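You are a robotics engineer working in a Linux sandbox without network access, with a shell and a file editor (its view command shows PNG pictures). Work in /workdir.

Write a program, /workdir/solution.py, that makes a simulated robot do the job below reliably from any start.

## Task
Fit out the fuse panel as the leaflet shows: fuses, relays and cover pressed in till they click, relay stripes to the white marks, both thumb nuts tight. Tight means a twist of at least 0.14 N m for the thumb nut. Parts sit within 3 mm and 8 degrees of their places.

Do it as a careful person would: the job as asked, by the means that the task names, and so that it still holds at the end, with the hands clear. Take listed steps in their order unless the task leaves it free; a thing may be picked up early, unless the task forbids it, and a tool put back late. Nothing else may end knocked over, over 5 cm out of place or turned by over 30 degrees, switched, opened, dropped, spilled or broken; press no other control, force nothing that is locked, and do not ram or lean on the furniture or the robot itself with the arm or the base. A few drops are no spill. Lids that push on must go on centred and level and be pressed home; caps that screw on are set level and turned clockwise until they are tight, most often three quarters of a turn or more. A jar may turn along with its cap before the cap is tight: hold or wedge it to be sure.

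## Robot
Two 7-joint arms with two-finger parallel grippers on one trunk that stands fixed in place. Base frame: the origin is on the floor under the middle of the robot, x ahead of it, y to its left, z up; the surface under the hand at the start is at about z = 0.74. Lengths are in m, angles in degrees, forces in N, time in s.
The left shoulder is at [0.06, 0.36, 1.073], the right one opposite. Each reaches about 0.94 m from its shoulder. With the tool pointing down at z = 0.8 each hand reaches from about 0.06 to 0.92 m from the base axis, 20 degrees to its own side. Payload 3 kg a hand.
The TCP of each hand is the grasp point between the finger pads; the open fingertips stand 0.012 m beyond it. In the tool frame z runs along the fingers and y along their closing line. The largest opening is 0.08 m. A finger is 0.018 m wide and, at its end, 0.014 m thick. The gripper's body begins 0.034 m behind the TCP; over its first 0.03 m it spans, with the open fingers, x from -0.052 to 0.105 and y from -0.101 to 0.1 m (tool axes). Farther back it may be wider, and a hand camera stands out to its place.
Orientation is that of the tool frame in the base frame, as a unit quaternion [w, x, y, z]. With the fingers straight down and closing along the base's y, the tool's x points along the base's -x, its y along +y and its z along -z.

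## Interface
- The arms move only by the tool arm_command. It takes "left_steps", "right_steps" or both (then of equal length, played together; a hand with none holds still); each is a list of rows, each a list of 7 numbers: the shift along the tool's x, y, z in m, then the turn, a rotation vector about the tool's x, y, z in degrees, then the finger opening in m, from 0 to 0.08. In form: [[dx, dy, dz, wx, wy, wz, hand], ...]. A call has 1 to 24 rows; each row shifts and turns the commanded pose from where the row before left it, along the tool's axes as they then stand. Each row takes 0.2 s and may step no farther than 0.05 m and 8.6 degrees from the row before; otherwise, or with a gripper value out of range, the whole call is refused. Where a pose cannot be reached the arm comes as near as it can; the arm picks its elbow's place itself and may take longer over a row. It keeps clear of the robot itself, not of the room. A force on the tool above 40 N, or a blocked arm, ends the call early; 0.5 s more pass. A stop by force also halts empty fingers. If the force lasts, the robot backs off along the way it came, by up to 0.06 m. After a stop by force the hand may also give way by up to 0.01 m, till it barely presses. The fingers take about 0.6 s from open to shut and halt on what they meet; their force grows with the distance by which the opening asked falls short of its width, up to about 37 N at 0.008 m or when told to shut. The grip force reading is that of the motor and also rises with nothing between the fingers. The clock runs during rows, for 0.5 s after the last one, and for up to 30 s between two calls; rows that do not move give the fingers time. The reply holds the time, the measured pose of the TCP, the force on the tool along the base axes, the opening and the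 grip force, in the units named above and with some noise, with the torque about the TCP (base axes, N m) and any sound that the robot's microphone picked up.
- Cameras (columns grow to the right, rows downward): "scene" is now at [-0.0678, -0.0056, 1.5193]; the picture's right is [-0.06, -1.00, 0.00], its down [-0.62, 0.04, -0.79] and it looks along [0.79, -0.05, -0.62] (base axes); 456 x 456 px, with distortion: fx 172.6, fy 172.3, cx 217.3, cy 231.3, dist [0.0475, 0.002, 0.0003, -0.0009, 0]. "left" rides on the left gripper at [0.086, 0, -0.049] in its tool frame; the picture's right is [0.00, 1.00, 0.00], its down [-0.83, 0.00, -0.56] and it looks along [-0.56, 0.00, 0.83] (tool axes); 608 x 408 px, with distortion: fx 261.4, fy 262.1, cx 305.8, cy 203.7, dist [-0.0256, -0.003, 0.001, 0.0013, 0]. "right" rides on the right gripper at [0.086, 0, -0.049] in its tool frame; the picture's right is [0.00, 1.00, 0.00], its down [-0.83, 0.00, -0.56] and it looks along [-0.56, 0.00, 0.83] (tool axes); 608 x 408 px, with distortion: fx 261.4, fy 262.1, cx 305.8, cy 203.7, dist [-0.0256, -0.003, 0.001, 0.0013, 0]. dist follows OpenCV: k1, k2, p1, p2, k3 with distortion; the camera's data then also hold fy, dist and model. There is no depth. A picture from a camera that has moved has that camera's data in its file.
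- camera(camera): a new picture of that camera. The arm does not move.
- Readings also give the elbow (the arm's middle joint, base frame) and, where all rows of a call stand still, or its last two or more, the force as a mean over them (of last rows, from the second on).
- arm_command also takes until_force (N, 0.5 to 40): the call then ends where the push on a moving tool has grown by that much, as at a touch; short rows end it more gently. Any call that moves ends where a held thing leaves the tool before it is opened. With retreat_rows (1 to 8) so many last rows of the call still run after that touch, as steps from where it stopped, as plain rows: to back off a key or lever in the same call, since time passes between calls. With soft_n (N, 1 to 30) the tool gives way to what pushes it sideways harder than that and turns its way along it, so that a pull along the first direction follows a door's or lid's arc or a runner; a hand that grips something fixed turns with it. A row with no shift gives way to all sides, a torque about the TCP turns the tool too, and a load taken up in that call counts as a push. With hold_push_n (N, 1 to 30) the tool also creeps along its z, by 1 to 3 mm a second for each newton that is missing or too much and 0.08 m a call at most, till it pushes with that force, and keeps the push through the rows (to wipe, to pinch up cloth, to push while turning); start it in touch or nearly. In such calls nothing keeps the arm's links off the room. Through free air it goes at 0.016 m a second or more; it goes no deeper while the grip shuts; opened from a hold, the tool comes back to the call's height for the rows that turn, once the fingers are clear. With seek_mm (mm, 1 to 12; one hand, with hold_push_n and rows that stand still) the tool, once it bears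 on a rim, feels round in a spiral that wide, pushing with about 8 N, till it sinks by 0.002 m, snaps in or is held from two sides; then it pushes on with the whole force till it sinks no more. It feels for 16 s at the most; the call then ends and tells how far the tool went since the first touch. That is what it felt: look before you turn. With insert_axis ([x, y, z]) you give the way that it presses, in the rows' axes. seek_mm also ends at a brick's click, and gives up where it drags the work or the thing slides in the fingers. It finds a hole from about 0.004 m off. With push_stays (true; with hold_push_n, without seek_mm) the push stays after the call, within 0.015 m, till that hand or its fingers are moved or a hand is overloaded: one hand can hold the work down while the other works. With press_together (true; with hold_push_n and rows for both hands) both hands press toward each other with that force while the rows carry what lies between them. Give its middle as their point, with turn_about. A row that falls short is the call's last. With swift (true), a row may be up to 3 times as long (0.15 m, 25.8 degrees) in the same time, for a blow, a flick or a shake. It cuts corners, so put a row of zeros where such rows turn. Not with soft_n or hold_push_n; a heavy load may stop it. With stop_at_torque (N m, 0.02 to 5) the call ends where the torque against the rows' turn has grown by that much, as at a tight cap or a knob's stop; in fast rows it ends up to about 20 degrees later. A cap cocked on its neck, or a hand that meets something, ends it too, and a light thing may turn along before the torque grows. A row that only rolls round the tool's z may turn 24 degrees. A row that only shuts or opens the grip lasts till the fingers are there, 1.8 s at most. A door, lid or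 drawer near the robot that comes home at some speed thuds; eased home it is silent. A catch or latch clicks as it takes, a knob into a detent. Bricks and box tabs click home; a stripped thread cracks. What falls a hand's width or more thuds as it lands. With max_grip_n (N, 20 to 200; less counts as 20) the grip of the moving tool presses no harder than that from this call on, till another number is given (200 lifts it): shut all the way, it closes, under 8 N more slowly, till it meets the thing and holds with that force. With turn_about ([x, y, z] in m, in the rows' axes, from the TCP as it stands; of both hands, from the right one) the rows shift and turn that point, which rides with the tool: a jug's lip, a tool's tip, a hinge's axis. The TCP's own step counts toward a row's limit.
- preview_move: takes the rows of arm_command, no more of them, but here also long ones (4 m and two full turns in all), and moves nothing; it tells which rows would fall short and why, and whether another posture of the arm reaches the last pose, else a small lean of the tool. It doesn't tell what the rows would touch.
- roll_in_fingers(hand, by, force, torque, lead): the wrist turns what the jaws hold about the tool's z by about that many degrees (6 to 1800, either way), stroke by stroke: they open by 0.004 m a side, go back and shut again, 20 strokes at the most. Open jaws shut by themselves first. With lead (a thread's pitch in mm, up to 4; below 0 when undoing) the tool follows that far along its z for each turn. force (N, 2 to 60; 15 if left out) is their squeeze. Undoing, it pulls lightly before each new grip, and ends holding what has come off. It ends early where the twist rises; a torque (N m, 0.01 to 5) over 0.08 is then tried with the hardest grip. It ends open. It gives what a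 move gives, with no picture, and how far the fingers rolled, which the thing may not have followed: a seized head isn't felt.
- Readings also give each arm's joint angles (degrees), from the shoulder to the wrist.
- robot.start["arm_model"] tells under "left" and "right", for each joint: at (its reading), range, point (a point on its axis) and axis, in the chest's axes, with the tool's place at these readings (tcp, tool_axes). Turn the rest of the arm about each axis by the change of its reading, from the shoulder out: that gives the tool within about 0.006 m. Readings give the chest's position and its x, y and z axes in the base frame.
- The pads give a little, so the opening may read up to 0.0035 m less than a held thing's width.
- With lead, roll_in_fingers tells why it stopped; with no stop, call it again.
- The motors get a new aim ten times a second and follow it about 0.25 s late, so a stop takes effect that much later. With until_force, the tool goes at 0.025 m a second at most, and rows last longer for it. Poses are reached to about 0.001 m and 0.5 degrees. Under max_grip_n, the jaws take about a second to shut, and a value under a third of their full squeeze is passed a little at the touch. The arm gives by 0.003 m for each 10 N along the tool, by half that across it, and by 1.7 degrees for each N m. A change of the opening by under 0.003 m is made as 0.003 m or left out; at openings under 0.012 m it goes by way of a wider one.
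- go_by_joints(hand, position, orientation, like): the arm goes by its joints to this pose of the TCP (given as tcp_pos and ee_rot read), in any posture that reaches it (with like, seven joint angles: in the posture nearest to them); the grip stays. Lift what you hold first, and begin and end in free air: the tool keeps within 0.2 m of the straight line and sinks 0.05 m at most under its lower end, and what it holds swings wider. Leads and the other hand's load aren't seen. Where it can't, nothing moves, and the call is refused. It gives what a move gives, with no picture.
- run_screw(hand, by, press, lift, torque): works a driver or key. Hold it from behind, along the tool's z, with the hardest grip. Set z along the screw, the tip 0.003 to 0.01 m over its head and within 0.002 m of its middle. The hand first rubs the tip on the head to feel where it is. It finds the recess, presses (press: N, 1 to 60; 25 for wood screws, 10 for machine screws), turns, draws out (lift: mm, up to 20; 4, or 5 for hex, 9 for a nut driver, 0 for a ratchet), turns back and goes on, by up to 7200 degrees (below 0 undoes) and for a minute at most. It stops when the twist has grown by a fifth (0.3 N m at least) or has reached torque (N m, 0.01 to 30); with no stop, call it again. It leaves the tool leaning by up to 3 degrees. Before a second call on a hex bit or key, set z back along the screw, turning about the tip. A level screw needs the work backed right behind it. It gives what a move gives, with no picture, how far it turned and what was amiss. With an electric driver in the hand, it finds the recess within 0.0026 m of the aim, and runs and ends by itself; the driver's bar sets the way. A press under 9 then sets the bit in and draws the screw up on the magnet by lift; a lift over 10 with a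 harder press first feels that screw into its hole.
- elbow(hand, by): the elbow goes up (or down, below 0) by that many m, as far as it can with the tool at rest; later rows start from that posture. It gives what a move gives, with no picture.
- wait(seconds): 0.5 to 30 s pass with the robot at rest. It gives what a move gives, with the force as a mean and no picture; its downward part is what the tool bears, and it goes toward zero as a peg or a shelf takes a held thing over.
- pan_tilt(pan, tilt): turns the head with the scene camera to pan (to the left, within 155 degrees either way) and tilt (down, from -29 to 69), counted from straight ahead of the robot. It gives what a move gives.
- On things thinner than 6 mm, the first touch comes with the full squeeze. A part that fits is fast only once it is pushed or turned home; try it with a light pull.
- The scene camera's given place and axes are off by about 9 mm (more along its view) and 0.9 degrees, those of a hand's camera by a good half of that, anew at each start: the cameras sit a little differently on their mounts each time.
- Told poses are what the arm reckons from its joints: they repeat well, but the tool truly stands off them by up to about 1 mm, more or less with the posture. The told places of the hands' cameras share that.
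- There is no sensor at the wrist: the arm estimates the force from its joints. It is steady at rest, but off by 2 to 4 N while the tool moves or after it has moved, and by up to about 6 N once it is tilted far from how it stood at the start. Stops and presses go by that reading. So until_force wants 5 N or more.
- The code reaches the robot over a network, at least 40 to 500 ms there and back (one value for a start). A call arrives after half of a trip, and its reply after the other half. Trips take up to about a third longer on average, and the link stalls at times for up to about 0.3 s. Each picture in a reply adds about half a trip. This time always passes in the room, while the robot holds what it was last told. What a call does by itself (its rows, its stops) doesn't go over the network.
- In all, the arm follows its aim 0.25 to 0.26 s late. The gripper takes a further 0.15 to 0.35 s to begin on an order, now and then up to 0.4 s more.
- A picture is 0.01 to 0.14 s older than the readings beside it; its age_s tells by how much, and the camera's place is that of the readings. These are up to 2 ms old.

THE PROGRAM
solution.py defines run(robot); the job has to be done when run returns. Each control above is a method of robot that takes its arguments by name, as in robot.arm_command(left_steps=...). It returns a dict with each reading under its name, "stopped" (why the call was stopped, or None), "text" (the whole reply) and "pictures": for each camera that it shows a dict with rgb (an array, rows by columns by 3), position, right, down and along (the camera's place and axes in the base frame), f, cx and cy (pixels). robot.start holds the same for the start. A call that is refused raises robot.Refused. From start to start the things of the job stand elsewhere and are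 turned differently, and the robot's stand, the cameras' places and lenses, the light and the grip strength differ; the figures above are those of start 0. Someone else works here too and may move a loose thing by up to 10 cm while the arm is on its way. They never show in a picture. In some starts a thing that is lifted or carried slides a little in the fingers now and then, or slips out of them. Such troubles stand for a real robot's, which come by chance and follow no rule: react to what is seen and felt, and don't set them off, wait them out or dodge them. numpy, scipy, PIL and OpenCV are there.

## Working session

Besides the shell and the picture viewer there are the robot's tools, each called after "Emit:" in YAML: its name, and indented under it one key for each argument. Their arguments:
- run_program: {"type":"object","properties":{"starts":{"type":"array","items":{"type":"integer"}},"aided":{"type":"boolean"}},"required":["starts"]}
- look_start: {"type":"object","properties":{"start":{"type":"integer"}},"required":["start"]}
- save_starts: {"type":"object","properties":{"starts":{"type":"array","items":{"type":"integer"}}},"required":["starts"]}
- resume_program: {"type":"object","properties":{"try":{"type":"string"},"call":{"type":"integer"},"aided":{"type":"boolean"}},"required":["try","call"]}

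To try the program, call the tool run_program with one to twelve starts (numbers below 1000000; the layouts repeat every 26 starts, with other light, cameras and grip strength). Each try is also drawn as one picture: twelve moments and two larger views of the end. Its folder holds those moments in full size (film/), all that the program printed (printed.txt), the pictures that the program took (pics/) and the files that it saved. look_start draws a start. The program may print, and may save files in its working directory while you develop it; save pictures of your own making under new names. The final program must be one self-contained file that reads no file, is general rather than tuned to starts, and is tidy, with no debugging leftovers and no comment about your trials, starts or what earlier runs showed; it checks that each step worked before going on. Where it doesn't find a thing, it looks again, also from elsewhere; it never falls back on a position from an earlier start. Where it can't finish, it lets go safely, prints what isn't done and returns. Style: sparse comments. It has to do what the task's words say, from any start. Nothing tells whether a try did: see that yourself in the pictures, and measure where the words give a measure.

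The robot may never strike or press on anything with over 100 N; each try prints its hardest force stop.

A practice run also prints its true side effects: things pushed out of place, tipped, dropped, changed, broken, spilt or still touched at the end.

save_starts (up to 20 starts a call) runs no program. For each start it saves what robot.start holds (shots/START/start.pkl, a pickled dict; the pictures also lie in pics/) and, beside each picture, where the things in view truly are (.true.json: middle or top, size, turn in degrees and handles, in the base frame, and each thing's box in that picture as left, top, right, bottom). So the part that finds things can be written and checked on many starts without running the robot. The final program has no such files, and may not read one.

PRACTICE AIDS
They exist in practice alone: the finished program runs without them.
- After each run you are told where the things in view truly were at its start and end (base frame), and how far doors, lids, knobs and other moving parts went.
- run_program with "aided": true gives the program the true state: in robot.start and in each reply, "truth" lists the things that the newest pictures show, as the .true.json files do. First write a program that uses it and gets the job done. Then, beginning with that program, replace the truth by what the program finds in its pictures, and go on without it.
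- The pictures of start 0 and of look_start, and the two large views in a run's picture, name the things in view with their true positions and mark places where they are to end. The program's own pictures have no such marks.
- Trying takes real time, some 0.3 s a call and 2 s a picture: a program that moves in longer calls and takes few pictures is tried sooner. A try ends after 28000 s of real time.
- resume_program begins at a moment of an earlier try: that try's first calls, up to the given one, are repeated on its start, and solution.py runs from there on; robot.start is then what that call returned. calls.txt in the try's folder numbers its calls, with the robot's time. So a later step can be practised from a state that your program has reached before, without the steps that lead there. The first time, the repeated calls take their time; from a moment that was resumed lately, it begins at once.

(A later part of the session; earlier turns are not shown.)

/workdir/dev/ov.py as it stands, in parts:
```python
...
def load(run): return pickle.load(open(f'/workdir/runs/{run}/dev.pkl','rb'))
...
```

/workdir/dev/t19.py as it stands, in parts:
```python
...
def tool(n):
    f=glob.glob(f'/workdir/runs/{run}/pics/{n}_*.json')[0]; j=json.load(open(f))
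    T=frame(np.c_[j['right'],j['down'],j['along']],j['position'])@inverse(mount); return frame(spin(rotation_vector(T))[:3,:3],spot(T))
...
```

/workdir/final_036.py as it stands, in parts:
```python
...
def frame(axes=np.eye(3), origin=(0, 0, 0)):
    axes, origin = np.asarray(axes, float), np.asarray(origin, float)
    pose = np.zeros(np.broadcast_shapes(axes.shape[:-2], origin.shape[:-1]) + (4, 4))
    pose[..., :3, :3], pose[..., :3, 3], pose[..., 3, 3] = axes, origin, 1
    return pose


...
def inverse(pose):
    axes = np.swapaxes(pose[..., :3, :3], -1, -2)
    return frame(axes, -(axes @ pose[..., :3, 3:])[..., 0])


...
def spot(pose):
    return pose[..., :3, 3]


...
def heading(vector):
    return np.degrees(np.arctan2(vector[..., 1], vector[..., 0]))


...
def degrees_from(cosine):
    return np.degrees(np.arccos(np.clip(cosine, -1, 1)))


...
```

View /workdir/runs/036_start132/film.png

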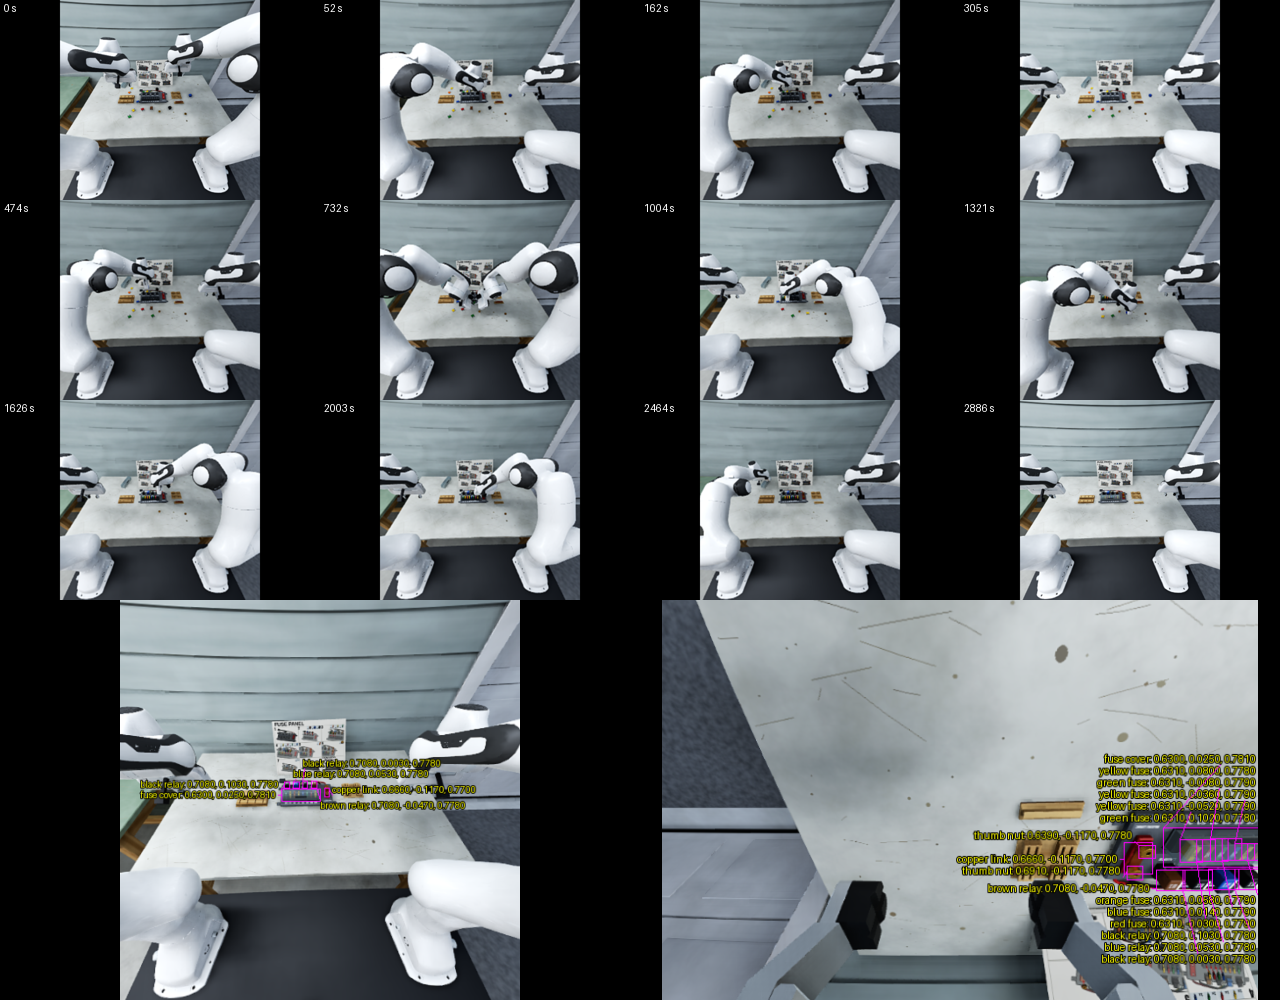

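Emit:
run_program:
  starts: [139,140,141,142,143,144,145,146,147]

```text
start 139: the program ran to its end; ended at 2109 s after 1328 calls; force stops 0; side effects: none; picture: runs/037_start139/film.png
truly, at the start (base frame, m): copper link middle [0.584, -0.19, 0.755], turned 12.0 degrees; green fuse middle [0.5, -0.007, 0.744], turned -100.0 degrees; yellow fuse middle [0.62, 0.539, 0.744], turned 40.0 degrees; orange fuse middle [0.505, 0.461, 0.744], turned -76.0 degrees; yellow fuse middle [0.437, 0.361, 0.744], turned -136.0 degrees; blue fuse middle [0.449, 0.042, 0.744], turned 72.0 degrees; green fuse middle [0.885, 0.295, 0.744], turned 79.0 degrees; red fuse middle [0.666, 0.213, 0.744], turned 58.0 degrees; yellow fuse middle [0.499, 0.229, 0.744], turned 116.0 degrees; black relay middle [0.472, -0.076, 0.753], turned 113.0 degrees; blue relay middle [0.803, -0.091, 0.753], turned 9.0 degrees; black relay middle [0.829, -0.211, 0.753], turned -83.0 degrees; brown relay middle [0.783, 0.087, 0.761], turned -5.0 degrees; thumb nut middle [0.486, -0.196, 0.746], turned -39.0 degrees; thumb nut middle [0.382, -0.179, 0.746], turned -31.0 degrees; fuse cover middle [0.77, 0.338, 0.76], turned -88.0 degrees
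truly, at the end (base frame, m): copper link middle [0.666, -0.068, 0.77], turned 90.0 degrees; orange fuse middle [0.631, 0.108, 0.778], turned 90.0 degrees; yellow fuse middle [0.631, 0.086, 0.779], turned 90.0 degrees; blue fuse middle [0.63, 0.064, 0.778], turned 90.0 degrees; green fuse middle [0.631, 0.042, 0.779], turned 90.0 degrees; red fuse middle [0.631, 0.02, 0.779], turned 90.0 degrees; yellow fuse middle [0.631, -0.002, 0.778], turned 90.0 degrees; black relay middle [0.708, 0.053, 0.778], turned -90.0 degrees; blue relay middle [0.708, 0.103, 0.778], turned -90.0 degrees; black relay middle [0.707, 0.153, 0.778], turned -90.0 degrees; brown relay middle [0.708, 0.003, 0.778], turned -90.0 degrees; thumb nut middle [0.639, -0.067, 0.778], turned 83.0 degrees; thumb nut middle [0.691, -0.067, 0.778], turned 45.0 degrees; fuse cover middle [0.63, 0.075, 0.781], turned -90.0 degrees; fuse holder middle [0.645, 0.335, 0.749], turned -90.0 degrees; link rest middle [0.583, -0.19, 0.747], turned -78.0 degrees
The panel is fitted out.

start 140: the program ran to its end; ended at 1906 s after 1165 calls; force stops 0; side effects: none; picture: runs/037_start140/film.png
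truly, at the start (base frame, m): copper link middle [0.512, -0.129, 0.755], turned 17.0 degrees; green fuse middle [0.564, 0.159, 0.744], turned -29.0 degrees; yellow fuse middle [0.93, 0.259, 0.744], turned -10.0 degrees; orange fuse middle [0.47, 0.215, 0.744], turned 39.0 degrees; yellow fuse middle [0.866, 0.221, 0.744], turned -44.0 degrees; blue fuse middle [0.726, 0.156, 0.744], turned 163.0 degrees; green fuse middle [0.613, 0.391, 0.744], turned 73.0 degrees; red fuse middle [0.79, 0.183, 0.744], turned 127.0 degrees; yellow fuse middle [0.539, 0.276, 0.744], turned 98.0 degrees; black relay middle [0.641, -0.271, 0.753], turned 77.0 degrees; blue relay middle [0.63, -0.33, 0.753], turned 49.0 degrees; black relay middle [0.856, -0.223, 0.753], turned -114.0 degrees; brown relay middle [0.699, -0.376, 0.753], turned -31.0 degrees; thumb nut middle [0.856, -0.455, 0.746], turned 91.0 degrees; thumb nut middle [0.545, -0.251, 0.746], turned -10.0 degrees; fuse cover middle [0.795, 0.318, 0.76], turned -87.0 degrees
truly, at the end (base frame, m): copper link middle [0.715, -0.116, 0.77], turned -90.0 degrees; green fuse middle [0.681, -0.008, 0.779], turned -90.0 degrees; yellow fuse middle [0.681, 0.036, 0.779], turned -90.0 degrees; orange fuse middle [0.681, 0.058, 0.778], turned 90.0 degrees; yellow fuse middle [0.681, -0.052, 0.779], turned 90.0 degrees; blue fuse middle [0.681, 0.014, 0.779], turned -90.0 degrees; green fuse middle [0.681, 0.102, 0.779], turned 90.0 degrees; red fuse middle [0.681, -0.03, 0.779], turned 90.0 degrees; yellow fuse middle [0.681, 0.08, 0.778], turned 90.0 degrees; black relay middle [0.758, 0.103, 0.778], turned -90.0 degrees; blue relay middle [0.758, 0.053, 0.778], turned -90.0 degrees; black relay middle [0.758, 0.003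, 0.778], turned -90.0 degrees; brown relay middle [0.758, -0.047, 0.778], turned -90.0 degrees; thumb nut middle [0.741, -0.117, 0.778], turned -106.0 degrees; thumb nut middle [0.689, -0.117, 0.778], turned 133.0 degrees; fuse cover middle [0.68, 0.025, 0.781], turned -90.0 degrees
The panel is fitted out.

start 141: the program ran to its end; ended at 2053 s after 1271 calls; force stops 1, the hardest at 40 N; side effects: none; picture: runs/037_start141/film.png
truly, at the start (base frame, m): copper link middle [0.483, -0.113, 0.755], turned -9.0 degrees; green fuse middle [0.538, 0.094, 0.744], turned 52.0 degrees; yellow fuse middle [0.728, 0.256, 0.744], turned 167.0 degrees; orange fuse middle [0.666, 0.209, 0.744], turned -78.0 degrees; yellow fuse middle [0.842, 0.23, 0.744], turned 176.0 degrees; blue fuse middle [0.423, 0.37, 0.744], turned 141.0 degrees; green fuse middle [0.505, 0.159, 0.744], turned -136.0 degrees; red fuse middle [0.532, 0.333, 0.744], turned -31.0 degrees; yellow fuse middle [0.823, 0.329, 0.744], turned -140.0 degrees; black relay middle [0.59, -0.17, 0.753], turned 68.0 degrees; blue relay middle [0.798, -0.352, 0.753], turned 108.0 degrees; black relay middle [0.576, -0.32, 0.753], turned -78.0 degrees; brown relay middle [0.789, -0.054, 0.753], turned -70.0 degrees; thumb nut middle [0.486, 0.043, 0.746], turned 161.0 degrees; thumb nut middle [0.771, -0.125, 0.746], turned 60.0 degrees; fuse cover middle [0.598, 0.502, 0.76], turned -177.0 degrees
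truly, at the end (base frame, m): copper link middle [0.665, -0.067, 0.77], turned -90.0 degrees; green fuse middle [0.631, 0.152, 0.778], turned -90.0 degrees; yellow fuse middle [0.631, 0.13, 0.778], turned 90.0 degrees; orange fuse middle [0.631, 0.108, 0.779], turned 90.0 degrees; yellow fuse middle [0.631, -0.002, 0.778], turned 90.0 degrees; blue fuse middle [0.631, 0.064, 0.778], turned 90.0 degrees; green fuse middle [0.631, 0.042, 0.778], turned 90.0 degrees; red fuse middle [0.631, 0.02, 0.778], turned 90.0 degrees; yellow fuse middle [0.631, 0.086, 0.778], turned 90.0 degrees; black relay middle [0.708, 0.053, 0.778], turned -90.0 degrees; blue relay middle [0.708, 0.103, 0.778], turned -90.0 degrees; black relay middle [0.708, 0.153, 0.778], turned -90.0 degrees; brown relay middle [0.708, 0.003, 0.778], turned -90.0 degrees; thumb nut middle [0.639, -0.067, 0.778], turned -75.0 degrees; thumb nut middle [0.691, -0.067, 0.778], turned -142.0 degrees; fuse cover middle [0.63, 0.075, 0.781], turned 90.0 degrees
The panel is fitted out.

start 142: the program ran to its end; ended at 2293 s after 1244 calls; force stops 0; side effects: none; picture: runs/037_start142/film.png
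truly, at the start (base frame, m): copper link middle [0.522, -0.188, 0.755], turned 19.0 degrees; green fuse middle [0.81, 0.016, 0.749], turned -101.0 degrees; yellow fuse middle [0.806, 0.073, 0.744], turned -95.0 degrees; orange fuse middle [0.552, 0.163, 0.744], turned -95.0 degrees; yellow fuse middle [0.559, -0.016, 0.744], turned 59.0 degrees; blue fuse middle [0.602, 0.045, 0.744], turned 114.0 degrees; green fuse middle [0.87, 0.207, 0.744], turned 23.0 degrees; red fuse middle [0.656, 0.42, 0.744], turned 71.0 degrees; yellow fuse middle [0.794, 0.167, 0.744], turned -24.0 degrees; black relay middle [0.702, -0.37, 0.753], turned 119.0 degrees; blue relay middle [0.816, -0.27, 0.753], turned 115.0 degrees; black relay middle [0.841, -0.403, 0.753], turned 123.0 degrees; brown relay middle [0.596, -0.113, 0.753], turned -79.0 degrees; thumb nut middle [0.695, -0.481, 0.746], turned 175.0 degrees; thumb nut middle [0.532, -0.301, 0.746], turned 173.0 degrees; fuse cover middle [0.84, 0.343, 0.76], turned 77.0 degrees
truly, at the end (base frame, m): copper link middle [0.715, -0.117, 0.77], turned -90.0 degrees; green fuse middle [0.681, 0.102, 0.778], turned 90.0 degrees; yellow fuse middle [0.681, 0.036, 0.779], turned -90.0 degrees; orange fuse middle [0.681, 0.058, 0.778], turned -90.0 degrees; yellow fuse middle [0.68, 0.08, 0.779], turned 90.0 degrees; blue fuse middle [0.681, 0.014, 0.779], turned 90.0 degrees; green fuse middle [0.681, -0.008, 0.778], turned 90.0 degrees; red fuse middle [0.68, -0.03, 0.779], turned 90.0 degrees; yellow fuse middle [0.681, -0.052, 0.779], turned 90.0 degrees; black relay middle [0.758, 0.003, 0.778], turned -90.0 degrees; blue relay middle [0.758, 0.053, 0.778], turned -90.0 degrees; black relay middle [0.758, 0.103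, 0.778], turned -90.0 degrees; brown relay middle [0.758, -0.047, 0.778], turned -90.0 degrees; thumb nut middle [0.689, -0.117, 0.778], turned -5.0 degrees; thumb nut middle [0.741, -0.117, 0.778], turned -63.0 degrees; fuse cover middle [0.68, 0.025, 0.781], turned 90.0 degrees
The panel is fitted out.

start 143: the program ran to its end; ended at 1947 s after 1115 calls; force stops 0; side effects: none; picture: runs/037_start143/film.png
truly, at the start (base frame, m): copper link middle [0.486, -0.152, 0.755], turned 16.0 degrees; green fuse middle [0.814, 0.124, 0.744], turned -92.0 degrees; yellow fuse middle [0.769, 0.188, 0.744], turned 33.0 degrees; orange fuse middle [0.628, 0.178, 0.744], turned -137.0 degrees; yellow fuse middle [0.441, 0.264, 0.744], turned 169.0 degrees; blue fuse middle [0.442, 0.339, 0.744], turned 167.0 degrees; green fuse middle [0.804, 0.254, 0.744], turned 169.0 degrees; red fuse middle [0.832, 0.171, 0.744], turned -27.0 degrees; yellow fuse middle [0.794, 0.024, 0.748], turned -5.0 degrees; black relay middle [0.812, -0.102, 0.753], turned -20.0 degrees; blue relay middle [0.592, -0.213, 0.753], turned -105.0 degrees; black relay middle [0.501, -0.416, 0.753], turned -43.0 degrees; brown relay middle [0.802, -0.06, 0.758], turned 81.0 degrees; thumb nut middle [0.79, -0.154, 0.746], turned 90.0 degrees; thumb nut middle [0.695, -0.179, 0.746], turned 35.0 degrees; fuse cover middle [0.871, 0.393, 0.76], turned 110.0 degrees
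truly, at the end (base frame, m): copper link middle [0.666, -0.116, 0.77], turned -90.0 degrees; green fuse middle [0.631, -0.008, 0.779], turned -90.0 degrees; yellow fuse middle [0.631, 0.036, 0.778], turned 90.0 degrees; orange fuse middle [0.631, 0.058, 0.779], turned 90.0 degrees; yellow fuse middle [0.631, 0.08, 0.779], turned 90.0 degrees; blue fuse middle [0.631, 0.014, 0.779], turned 90.0 degrees; green fuse middle [0.631, 0.102, 0.779], turned 90.0 degrees; red fuse middle [0.631, -0.03, 0.779], turned -90.0 degrees; yellow fuse middle [0.631, -0.052, 0.778], turned -90.0 degrees; black relay middle [0.708, 0.003, 0.778], turned -90.0 degrees; blue relay middle [0.708, 0.053, 0.778], turned -90.0 degrees; black relay middle [0.708, 0.103, 0.778], turned -90.0 degrees; brown relay middle [0.708, -0.047, 0.778], turned -90.0 degrees; thumb nut middle [0.639, -0.117, 0.778], turned -92.0 degrees; thumb nut middle [0.691, -0.117, 0.778], turned 122.0 degrees; fuse cover middle [0.63, 0.025, 0.781], turned 90.0 degrees
The panel is fitted out.

start 144: the program ran to its end; ended at 1875 s after 1091 calls; force stops 0; side effects: none; picture: runs/037_start144/film.png
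truly, at the start (base frame, m): copper link middle [0.587, -0.321, 0.755], turned -16.0 degrees; green fuse middle [0.458, 0.167, 0.744], turned 164.0 degrees; yellow fuse middle [0.519, 0.335, 0.744], turned -61.0 degrees; orange fuse middle [0.482, 0.06, 0.744], turned 91.0 degrees; yellow fuse middle [0.55, 0.202, 0.744], turned 32.0 degrees; blue fuse middle [0.688, 0.121, 0.744], turned -100.0 degrees; green fuse middle [0.533, 0.091, 0.744], turned -167.0 degrees; red fuse middle [0.744, 0.331, 0.744], turned -130.0 degrees; yellow fuse middle [0.503, -0.07, 0.744], turned -9.0 degrees; black relay middle [0.765, -0.052, 0.757], turned 175.0 degrees; blue relay middle [0.805, -0.413, 0.753], turned -123.0 degrees; black relay middle [0.787, -0.266, 0.753], turned 51.0 degrees; brown relay middle [0.552, -0.042, 0.753], turned 92.0 degrees; thumb nut middle [0.586, -0.464, 0.746], turned 127.0 degrees; thumb nut middle [0.437, -0.276, 0.746], turned 165.0 degrees; fuse cover middle [0.852, 0.309, 0.76], turned -96.0 degrees
truly, at the end (base frame, m): copper link middle [0.665, -0.166, 0.77], turned -90.0 degrees; green fuse middle [0.631, 0.052, 0.779], turned 90.0 degrees; yellow fuse middle [0.631, -0.014, 0.778], turned 90.0 degrees; orange fuse middle [0.631, 0.008, 0.778], turned 90.0 degrees; yellow fuse middle [0.631, 0.03, 0.778], turned 90.0 degrees; blue fuse middle [0.631, -0.036, 0.778], turned 90.0 degrees; green fuse middle [0.631, -0.058, 0.779], turned 90.0 degrees; red fuse middle [0.631, -0.08, 0.779], turned 90.0 degrees; yellow fuse middle [0.631, -0.102, 0.779], turned 90.0 degrees; black relay middle [0.708, 0.053, 0.778], turned -90.0 degrees; blue relay middle [0.708, 0.003, 0.778], turned -90.0 degrees; black relay middle [0.708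, -0.047, 0.778], turned -90.0 degrees; brown relay middle [0.708, -0.097, 0.778], turned -90.0 degrees; thumb nut middle [0.639, -0.167, 0.778], turned -46.0 degrees; thumb nut middle [0.691, -0.167, 0.778], turned -72.0 degrees; fuse cover middle [0.63, -0.025, 0.781], turned -90.0 degrees
The panel is fitted out.

start 145: the program ran to its end; ended at 2423 s after 1449 calls; force stops 0; side effects: none; picture: runs/037_start145/film.png
truly, at the start (base frame, m): copper link middle [0.514, -0.133, 0.755], turned 34.0 degrees; green fuse middle [0.596, 0.261, 0.746], turned -163.0 degrees; yellow fuse middle [0.53, 0.329, 0.744], turned -26.0 degrees; orange fuse middle [0.525, 0.156, 0.744], turned 54.0 degrees; yellow fuse middle [0.76, 0.26, 0.744], turned 97.0 degrees; blue fuse middle [0.449, 0.276, 0.744], turned -100.0 degrees; green fuse middle [0.773, 0.123, 0.748], turned -177.0 degrees; red fuse middle [0.671, 0.208, 0.744], turned 87.0 degrees; yellow fuse middle [0.8, -0.044, 0.744], turned 99.0 degrees; black relay middle [0.847, -0.226, 0.753], turned 18.0 degrees; blue relay middle [0.628, -0.223, 0.755], turned -180.0 degrees; black relay middle [0.864, -0.297, 0.753], turned 89.0 degrees; brown relay middle [0.731, -0.322, 0.753], turned 133.0 degrees; thumb nut middle [0.546, 0.029, 0.746], turned -36.0 degrees; thumb nut middle [0.722, -0.123, 0.746], turned 144.0 degrees; fuse cover middle [0.874, 0.356, 0.76], turned 49.0 degrees
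truly, at the end (base frame, m): copper link middle [0.665, -0.066, 0.77], turned -90.0 degrees; yellow fuse middle [0.631, 0.13, 0.778], turned 90.0 degrees; orange fuse middle [0.631, 0.108, 0.778], turned -90.0 degrees; yellow fuse middle [0.631, 0.086, 0.779], turned 90.0 degrees; blue fuse middle [0.631, 0.064, 0.779], turned 90.0 degrees; green fuse middle [0.631, 0.042, 0.779], turned 90.0 degrees; red fuse middle [0.631, 0.02, 0.778], turned 90.0 degrees; yellow fuse middle [0.631, -0.002, 0.778], turned 90.0 degrees; black relay middle [0.708, 0.053, 0.778], turned -90.0 degrees; blue relay middle [0.708, 0.103, 0.778], turned -90.0 degrees; black relay middle [0.708, 0.153, 0.778], turned -90.0 degrees; brown relay middle [0.708, 0.003, 0.778], turned -90.0 degrees; thumb nut middle [0.639, -0.067, 0.778], turned 18.0 degrees; thumb nut middle [0.691, -0.067, 0.778], turned -131.0 degrees; fuse cover middle [0.63, 0.075, 0.781], turned 90.0 degrees; fuse holder middle [0.656, 0.331, 0.749], turned -78.0 degrees
The panel is fitted out.

start 146: the program ran to its end; ended at 1979 s after 1078 calls; force stops 0; side effects: none; picture: runs/037_start146/film.png
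truly, at the start (base frame, m): copper link middle [0.512, -0.206, 0.755], turned 13.0 degrees; green fuse middle [0.49, 0.398, 0.744], turned 146.0 degrees; yellow fuse middle [0.761, 0.234, 0.744], turned 7.0 degrees; orange fuse middle [0.697, 0.413, 0.744], turned 18.0 degrees; yellow fuse middle [0.514, 0.003, 0.744], turned 16.0 degrees; blue fuse middle [0.824, 0.069, 0.744], turned -163.0 degrees; green fuse middle [0.564, 0.064, 0.744], turned 74.0 degrees; red fuse middle [0.455, 0.147, 0.744], turned 71.0 degrees; yellow fuse middle [0.801, -0.09, 0.744], turned -54.0 degrees; black relay middle [0.621, -0.471, 0.753], turned 132.0 degrees; blue relay middle [0.781, -0.156, 0.753], turned -83.0 degrees; black relay middle [0.795, -0.006, 0.758], turned -24.0 degrees; brown relay middle [0.472, -0.055, 0.753], turned 46.0 degrees; thumb nut middle [0.608, -0.197, 0.746], turned -21.0 degrees; thumb nut middle [0.583, -0.259, 0.746], turned 149.0 degrees; fuse cover middle [0.859, 0.386, 0.76], turned -124.0 degrees
truly, at the end (base frame, m): copper link middle [0.666, -0.118, 0.77], turned -91.0 degrees; green fuse middle [0.631, 0.102, 0.779], turned 90.0 degrees; yellow fuse middle [0.631, 0.08, 0.779], turned 90.0 degrees; orange fuse middle [0.631, 0.058, 0.779], turned 90.0 degrees; yellow fuse middle [0.631, 0.036, 0.779], turned 90.0 degrees; blue fuse middle [0.631, 0.014, 0.778], turned -90.0 degrees; green fuse middle [0.631, -0.008, 0.779], turned -90.0 degrees; red fuse middle [0.631, -0.03, 0.779], turned 90.0 degrees; yellow fuse middle [0.631, -0.052, 0.779], turned -90.0 degrees; black relay middle [0.708, 0.103, 0.778], turned -90.0 degrees; blue relay middle [0.708, 0.053, 0.778], turned -90.0 degrees; black relay middle [0.708, 0.003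, 0.778], turned -90.0 degrees; brown relay middle [0.708, -0.047, 0.778], turned -90.0 degrees; thumb nut middle [0.691, -0.117, 0.778], turned 74.0 degrees; thumb nut middle [0.639, -0.117, 0.778], turned -59.0 degrees; fuse cover middle [0.63, 0.025, 0.781], turned 90.0 degrees
The panel is fitted out.

start 147: the program ran to its end; ended at 2286 s after 1234 calls; force stops 0; side effects: none; picture: runs/037_start147/film.png
truly, at the start (base frame, m): copper link middle [0.592, -0.203, 0.755], turned 1.0 degrees; green fuse middle [0.894, 0.304, 0.744], turned -157.0 degrees; yellow fuse middle [0.685, 0.229, 0.744], turned 118.0 degrees; orange fuse middle [0.452, 0.177, 0.744], turned -96.0 degrees; yellow fuse middle [0.616, 0.216, 0.745], turned 80.0 degrees; blue fuse middle [0.538, 0.073, 0.744], turned -103.0 degrees; green fuse middle [0.47, 0.073, 0.744], turned 123.0 degrees; red fuse middle [0.753, 0.196, 0.75], turned -44.0 degrees; yellow fuse middle [0.721, 0.481, 0.744], turned 77.0 degrees; black relay middle [0.543, -0.391, 0.753], turned -78.0 degrees; blue relay middle [0.459, -0.096, 0.753], turned -55.0 degrees; black relay middle [0.51, -0.255, 0.753], turned 130.0 degrees; brown relay middle [0.742, -0.146, 0.753], turned -5.0 degrees; thumb nut middle [0.695, -0.443, 0.746], turned -168.0 degrees; thumb nut middle [0.426, -0.227, 0.746], turned -122.0 degrees; fuse cover middle [0.76, 0.34, 0.76], turned -90.0 degrees
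truly, at the end (base frame, m): copper link middle [0.665, -0.067, 0.77], turned 90.0 degrees; green fuse middle [0.631, 0.042, 0.778], turned -90.0 degrees; yellow fuse middle [0.63, 0.086, 0.779], turned 90.0 degrees; orange fuse middle [0.631, 0.108, 0.779], turned 90.0 degrees; yellow fuse middle [0.631, -0.002, 0.778], turned 90.0 degrees; blue fuse middle [0.63, 0.064, 0.779], turned -90.0 degrees; green fuse middle [0.631, 0.152, 0.779], turned 90.0 degrees; red fuse middle [0.631, 0.02, 0.778], turned 90.0 degrees; yellow fuse middle [0.63, 0.13, 0.779], turned 90.0 degrees; black relay middle [0.708, 0.153, 0.778], turned -90.0 degrees; blue relay middle [0.708, 0.103, 0.778], turned -90.0 degrees; black relay middle [0.708, 0.053, 0.778], turned -90.0 degrees; brown relay middle [0.708, 0.003, 0.778], turned -90.0 degrees; thumb nut middle [0.701, -0.192, 0.756], turned -117.0 degrees; thumb nut middle [0.639, -0.067, 0.778], turned -9.0 degrees; fuse cover middle [0.76, 0.34, 0.76], turned -90.0 degrees
Not done: thumb nut 2, fuse cover
```

```bash
cd /workdir; tail -330 runs/037_start147/calls.txt | awk '{printf "%s:%d:%s ", $1,$2,substr($4,1,2)} NR%14==0{print ""}'; echo; cat > dev/poses.py <<'EOF'
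"""poses.py run from: tool pose at each picture"""
import sys,json,glob,numpy as np
sys.path.insert(0,'/workdir')
from final_036 import *
mount=frame(np.c_[[0,1,0],[-.8268,0,-.5625],[-.5625,0,.8268]],[.086,0,-.049])
for f in sorted(glob.glob(f'/workdir/runs/{sys.argv[1]}/pics/*t.json'),key=lambda f:int(f.split('/')[-1].split('_')[0])):
    n=int(f.split('/')[-1].split('_')[0])
    if n<int(sys.argv[2]): continue
    j=json.load(open(f)); cam=frame(np.c_[j['right'],j['down'],j['along']],j['position']); tool=cam@inverse(mount)
    look=spot(cam)+cam[:3,2]*(.75-spot(cam)[2])/cam[2,2]
    print(f.split('/')[-1][:-5],spot(tool).round(3),'yaw',round(heading(-tool[:3,0])),'tilt',round(degrees_from(-tool[2,2])),'looks at',look[:2].round(3))
EOF
dev/py dev/poses.py 037_start147 930
```

```text
894:1700:ar 895:1701:ar 896:1702:ar 897:1704:ar 898:1705:ar 899:1708:go 900:1712:go 901:1714:go 902:1716:ar 903:1717:ar 904:1717:ca 905:1721:go 906:1722:ar 907:1722:ca 
908:1726:ar 909:1727:ar 910:1730:go 911:1732:go 912:1733:ar 913:1734:ca 914:1736:go 915:1738:ar 916:1738:ca 917:1741:go 918:1742:ar 919:1742:ca 920:1744:go 921:1745:ar 
922:1746:ca 923:1747:go 924:1748:ar 925:1749:ca 926:1751:go 927:1752:ar 928:1752:ca 929:1755:go 930:1758:go 931:1758:ar 932:1759:ca 933:1761:go 934:1763:ar 935:1763:ca 
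936:1766:go 937:1767:ar 938:1767:ca 939:1770:go 940:1772:ar 941:1772:ca 942:1775:go 943:1776:ar 944:1777:ca 945:1779:go 946:1780:ar 947:1780:ca 948:1783:go 949:1786:go 
950:1787:ar 951:1787:ca 952:1790:go 953:1791:ar 954:1791:ca 955:1795:go 956:1796:ar 957:1796:ca 958:1799:go 959:1802:go 960:1803:ar 961:1803:ca 962:1805:go 963:1806:ar 
964:1806:ca 965:1811:go 966:1812:ar 967:1812:ca 968:1832:go 969:1832:ar 970:1833:ca 971:1836:go 972:1837:ar 973:1837:ca 974:1842:go 975:1843:ar 976:1844:ar 977:1844:ca 
978:1846:ar 979:1848:ar 980:1849:ar 981:1851:ar 982:1852:ar 983:1853:ar 984:1857:go 985:1861:ar 986:1862:ar 987:1862:ca 988:1863:ar 989:1864:ar 990:1866:ar 991:1871:ar 
992:1873:ar 993:1874:ar 994:1875:ar 995:1878:ar 996:1879:ar 997:1880:ar 998:1885:ar 999:1886:ar 1000:1890:ar 1001:1891:ar 1002:1892:ar 1003:1897:ar 1004:1898:ar 1005:1901:ar 
1006:1902:ar 1007:1904:ar 1008:1908:ar 1009:1909:ar 1010:1913:ar 1011:1914:ar 1012:1917:ar 1013:1921:ar 1014:1923:ar 1015:1926:ar 1016:1927:ar 1017:1928:ar 1018:1933:ar 1019:1934:ar 
1020:1938:ar 1021:1939:ar 1022:1940:ar 1023:1944:ar 1024:1946:ar 1025:1949:ar 1026:1950:ar 1027:1951:ar 1028:1956:ar 1029:1958:ar 1030:1961:ar 1031:1962:ar 1032:1963:ar 1033:1968:ar 
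1034:1969:ar 1035:1973:ar 1036:1974:ar 1037:1975:ar 1038:1980:ar 1039:1982:ar 1040:1983:ar 1041:1984:ar 1042:1986:ar 1043:1987:ar 1044:1988:ar 1045:1989:ar 1046:1990:ar 1047:1990:ar 
1048:1992:ar 1049:1994:ar 1050:1995:ar 1051:1996:ar 1052:1997:ar 1053:1998:ar 1054:1999:ar 1055:2000:ar 1056:2001:ar 1057:2002:ar 1058:2003:ar 1059:2004:ar 1060:2005:ar 1061:2007:ar 
1062:2008:ar 1063:2009:ar 1064:2010:ar 1065:2013:ar 1066:2014:ar 1067:2015:ar 1068:2017:ar 1069:2020:go 1070:2022:go 1071:2023:ar 1072:2023:ca 1073:2026:go 1074:2027:ar 1075:2027:ca 
1076:2030:go 1077:2032:ar 1078:2032:ca 1079:2034:go 1080:2035:ar 1081:2035:ca 1082:2038:go 1083:2039:ar 1084:2039:ca 1085:2042:go 1086:2044:go 1087:2045:ar 1088:2045:ca 1089:2049:go 
1090:2050:ar 1091:2050:ca 1092:2052:go 1093:2053:ar 1094:2053:ca 1095:2055:go 1096:2057:ar 1097:2057:ca 1098:2060:go 1099:2061:ar 1100:2061:ca 1101:2064:go 1102:2067:go 1103:2068:ar 
1104:2068:ca 1105:2070:go 1106:2071:ar 1107:2072:ca 1108:2076:go 1109:2077:ar 1110:2077:ca 1111:2080:go 1112:2082:go 1113:2083:ar 1114:2084:ca 1115:2086:go 1116:2087:ar 1117:2087:ca 
1118:2091:go 1119:2092:ar 1120:2092:ca 1121:2108:ar 1122:2109:ar 1123:2112:go 1124:2115:go 1125:2116:ar 1126:2117:ca 1127:2119:go 1128:2121:ar 1129:2121:ca 1130:2124:go 1131:2124:ar 
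1132:2125:ca 1133:2128:go 1134:2130:go 1135:2131:ar 1136:2131:ca 1137:2133:go 1138:2134:ar 1139:2134:ca 1140:2137:go 1141:2138:ar 1142:2138:ca 1143:2141:go 1144:2144:go 1145:2145:ar 
1146:2145:ca 1147:2147:go 1148:2148:ar 1149:2148:ca 1150:2153:go 1151:2154:ar 1152:2154:ca 1153:2157:go 1154:2159:go 1155:2160:ar 1156:2161:ca 1157:2163:go 1158:2164:ar 1159:2164:ca 
1160:2168:go 1161:2169:ar 1162:2169:ca 1163:2183:ar 1164:2184:ar 1165:2187:go 1166:2189:go 1167:2190:ar 1168:2190:ca 1169:2193:go 1170:2195:ar 1171:2195:ca 1172:2198:go 1173:2199:ar 
1174:2199:ca 1175:2201:go 1176:2202:ar 1177:2202:ca 1178:2205:go 1179:2207:ar 1180:2207:ca 1181:2209:go 1182:2210:ar 1183:2211:ca 1184:2214:go 1185:2216:go 1186:2217:ar 1187:2217:ca 
1188:2219:go 1189:2220:ar 1190:2220:ca 1191:2223:go 1192:2224:ar 1193:2224:ca 1194:2226:go 1195:2227:ar 1196:2228:ca 1197:2230:go 1198:2232:ar 1199:2232:ca 1200:2234:go 1201:2235:ar 
1202:2236:ca 1203:2239:go 1204:2242:go 1205:2243:ar 1206:2243:ca 1207:2245:go 1208:2246:ar 1209:2246:ca 1210:2251:go 1211:2252:ar 1212:2252:ca 1213:2254:go 1214:2257:go 1215:2258:ar 
1216:2258:ca 1217:2261:go 1218:2261:ar 1219:2262:ca 1220:2266:go 1221:2267:ar 1222:2267:ca 1223:2286:go 
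937_right [ 0.664 -0.068  0.804] yaw 0 tilt 0 looks at [ 0.648 -0.068]
951_right [ 0.666 -0.427  0.84 ] yaw -30 tilt 12 looks at [ 0.693 -0.442]
954_right [ 0.686 -0.456  0.844] yaw 60 tilt 1 looks at [ 0.692 -0.447]
958_right [ 0.695 -0.445  0.799] yaw 31 tilt 1 looks at [ 0.679 -0.455]
970_right [ 0.631 -0.205  0.925] yaw 30 tilt 0 looks at [ 0.689 -0.173]
973_right [ 0.722 -0.256  0.91 ] yaw 120 tilt 12 looks at [ 0.67  -0.166]
979_left [0.388 0.141 0.982] yaw -40 tilt 15 looks at [0.415 0.119]
982_left [0.464 0.425 1.001] yaw 30 tilt 15 looks at [0.499 0.447]
985_left [0.743 0.437 0.978] yaw -20 tilt 10 looks at [0.795 0.417]
988_left [0.514 0.136 1.023] yaw 0 tilt 20 looks at [0.537 0.136]
991_left [0.593 0.416 1.023] yaw 0 tilt 20 looks at [0.619 0.416]
994_left [0.755 0.267 0.995] yaw -90 tilt 25 looks at [0.755 0.271]
998_right [ 0.391 -0.144  0.973] yaw 40 tilt 15 looks at [ 0.415 -0.123]
1001_right [ 0.463 -0.429  0.992] yaw -30 tilt 15 looks at [ 0.497 -0.449]
1004_right [ 0.746 -0.44   0.969] yaw 20 tilt 10 looks at [ 0.795 -0.422]
1007_right [ 0.514 -0.14   1.015] yaw 0 tilt 20 looks at [ 0.537 -0.14 ]
1011_right [ 0.595 -0.42   1.014] yaw 0 tilt 20 looks at [ 0.617 -0.419]
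1014_right [ 0.759 -0.267  0.986] yaw 90 tilt 25 looks at [ 0.758 -0.274]
1018_left [0.69  0.134 0.923] yaw -100 tilt 8 looks at [0.673 0.037]
1021_left [0.65  0.034 0.962] yaw -150 tilt 30 looks at [0.675 0.047]
1024_left [0.591 0.027 0.923] yaw 10 tilt 8 looks at [0.688 0.044]
1028_right [ 0.692 -0.039  0.916] yaw 100 tilt 8 looks at [0.675 0.052]
1031_right [0.653 0.057 0.954] yaw 150 tilt 30 looks at [0.677 0.042]
1034_right [0.596 0.06  0.916] yaw -10 tilt 8 looks at [0.686 0.043]
1037_right [ 0.424 -0.242  0.844] yaw 90 tilt 0 looks at [ 0.424 -0.231]
1040_right [ 0.459 -0.23   0.839] yaw 180 tilt 12 looks at [ 0.429 -0.23 ]
1044_right [ 0.426 -0.229  0.8  ] yaw 74 tilt 0 looks at [ 0.421 -0.247]
1054_right [ 0.638 -0.068  0.81 ] yaw -159 tilt 0 looks at [ 0.649 -0.064]
1141_left [0.395 0.299 1.005] yaw -90 tilt 25 looks at [0.395 0.302]
1144_left [0.641 0.511 1.001] yaw 60 tilt 15 looks at [0.662 0.548]
1147_left [0.514 0.137 1.023] yaw 0 tilt 20 looks at [0.538 0.136]
1150_left [0.593 0.416 1.023] yaw 0 tilt 20 looks at [0.618 0.416]
1153_left [0.755 0.267 0.994] yaw -90 tilt 25 looks at [0.756 0.271]
1157_right [ 0.399 -0.299  0.996] yaw 90 tilt 25 looks at [ 0.398 -0.303]
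1160_right [ 0.64  -0.514  0.993] yaw -60 tilt 15 looks at [ 0.659 -0.547]
1163_right [ 0.514 -0.14   1.014] yaw 0 tilt 20 looks at [ 0.536 -0.14 ]
1166_right [ 0.594 -0.42   1.014] yaw 0 tilt 20 looks at [ 0.617 -0.421]
1169_right [ 0.759 -0.267  0.986] yaw 90 tilt 25 looks at [ 0.759 -0.274]
1173_left [0.69  0.134 0.923] yaw -100 tilt 8 looks at [0.673 0.036]
1176_left [0.65  0.034 0.963] yaw -150 tilt 30 looks at [0.674 0.047]
1180_left [0.591 0.026 0.923] yaw 10 tilt 8 looks at [0.688 0.043]
1184_right [ 0.692 -0.039  0.916] yaw 100 tilt 8 looks at [0.676 0.051]
1187_right [0.654 0.057 0.954] yaw 150 tilt 30 looks at [0.678 0.042]
1190_right [0.596 0.06  0.915] yaw -10 tilt 8 looks at [0.686 0.044]
1196_left [0.514 0.136 1.023] yaw 0 tilt 20 looks at [0.538 0.136]
1199_left [0.594 0.416 1.023] yaw 0 tilt 20 looks at [0.618 0.415]
1202_left [0.755 0.267 0.995] yaw -90 tilt 25 looks at [0.755 0.271]
1206_right [ 0.514 -0.14   1.014] yaw 0 tilt 20 looks at [ 0.537 -0.14 ]
1209_right [ 0.594 -0.42   1.014] yaw 0 tilt 20 looks at [ 0.617 -0.419]
1212_right [ 0.759 -0.267  0.986] yaw 90 tilt 25 looks at [ 0.758 -0.273]
1216_left [0.69  0.134 0.923] yaw -100 tilt 8 looks at [0.674 0.036]
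1219_left [0.65  0.035 0.963] yaw -150 tilt 30 looks at [0.674 0.049]
1222_left [0.592 0.026 0.924] yaw 10 tilt 8 looks at [0.69  0.044]
1226_right [ 0.692 -0.039  0.915] yaw 100 tilt 8 looks at [0.677 0.052]
1229_right [0.653 0.057 0.954] yaw 150 tilt 30 looks at [0.678 0.043]
1232_right [0.596 0.06  0.915] yaw -10 tilt 8 looks at [0.686 0.044]
1239_left [0.388 0.141 0.982] yaw -40 tilt 15 looks at [0.415 0.119]
1242_left [0.463 0.425 1.001] yaw 30 tilt 15 looks at [0.499 0.447]
1245_left [0.743 0.437 0.978] yaw -20 tilt 10 looks at [0.795 0.418]
1248_left [0.513 0.136 1.023] yaw 0 tilt 20 looks at [0.538 0.136]
1251_left [0.593 0.417 1.023] yaw 0 tilt 20 looks at [0.618 0.416]
1254_left [0.755 0.267 0.994] yaw -90 tilt 25 looks at [0.755 0.272]
1258_right [ 0.392 -0.143  0.973] yaw 40 tilt 15 looks at [ 0.416 -0.123]
1261_right [ 0.463 -0.429  0.992] yaw -30 tilt 15 looks at [ 0.497 -0.448]
1264_right [ 0.747 -0.439  0.97 ] yaw 20 tilt 10 looks at [ 0.795 -0.422]
1267_right [ 0.514 -0.14   1.014] yaw 0 tilt 20 looks at [ 0.537 -0.14 ]
1270_right [ 0.594 -0.42   1.015] yaw 0 tilt 20 looks at [ 0.616 -0.42 ]
1273_right [ 0.759 -0.268  0.986] yaw 90 tilt 25 looks at [ 0.759 -0.274]
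1277_left [0.69  0.133 0.923] yaw -100 tilt 8 looks at [0.673 0.037]
1280_left [0.65  0.034 0.963] yaw -150 tilt 30 looks at [0.675 0.048]
1283_left [0.591 0.026 0.923] yaw 10 tilt 8 looks at [0.689 0.044]
1287_right [ 0.692 -0.039  0.916] yaw 100 tilt 8 looks at [0.676 0.052]
1290_right [0.654 0.057 0.954] yaw 150 tilt 30 looks at [0.678 0.043]
1293_right [0.596 0.06  0.916] yaw -10 tilt 8 looks at [0.685 0.044]
```

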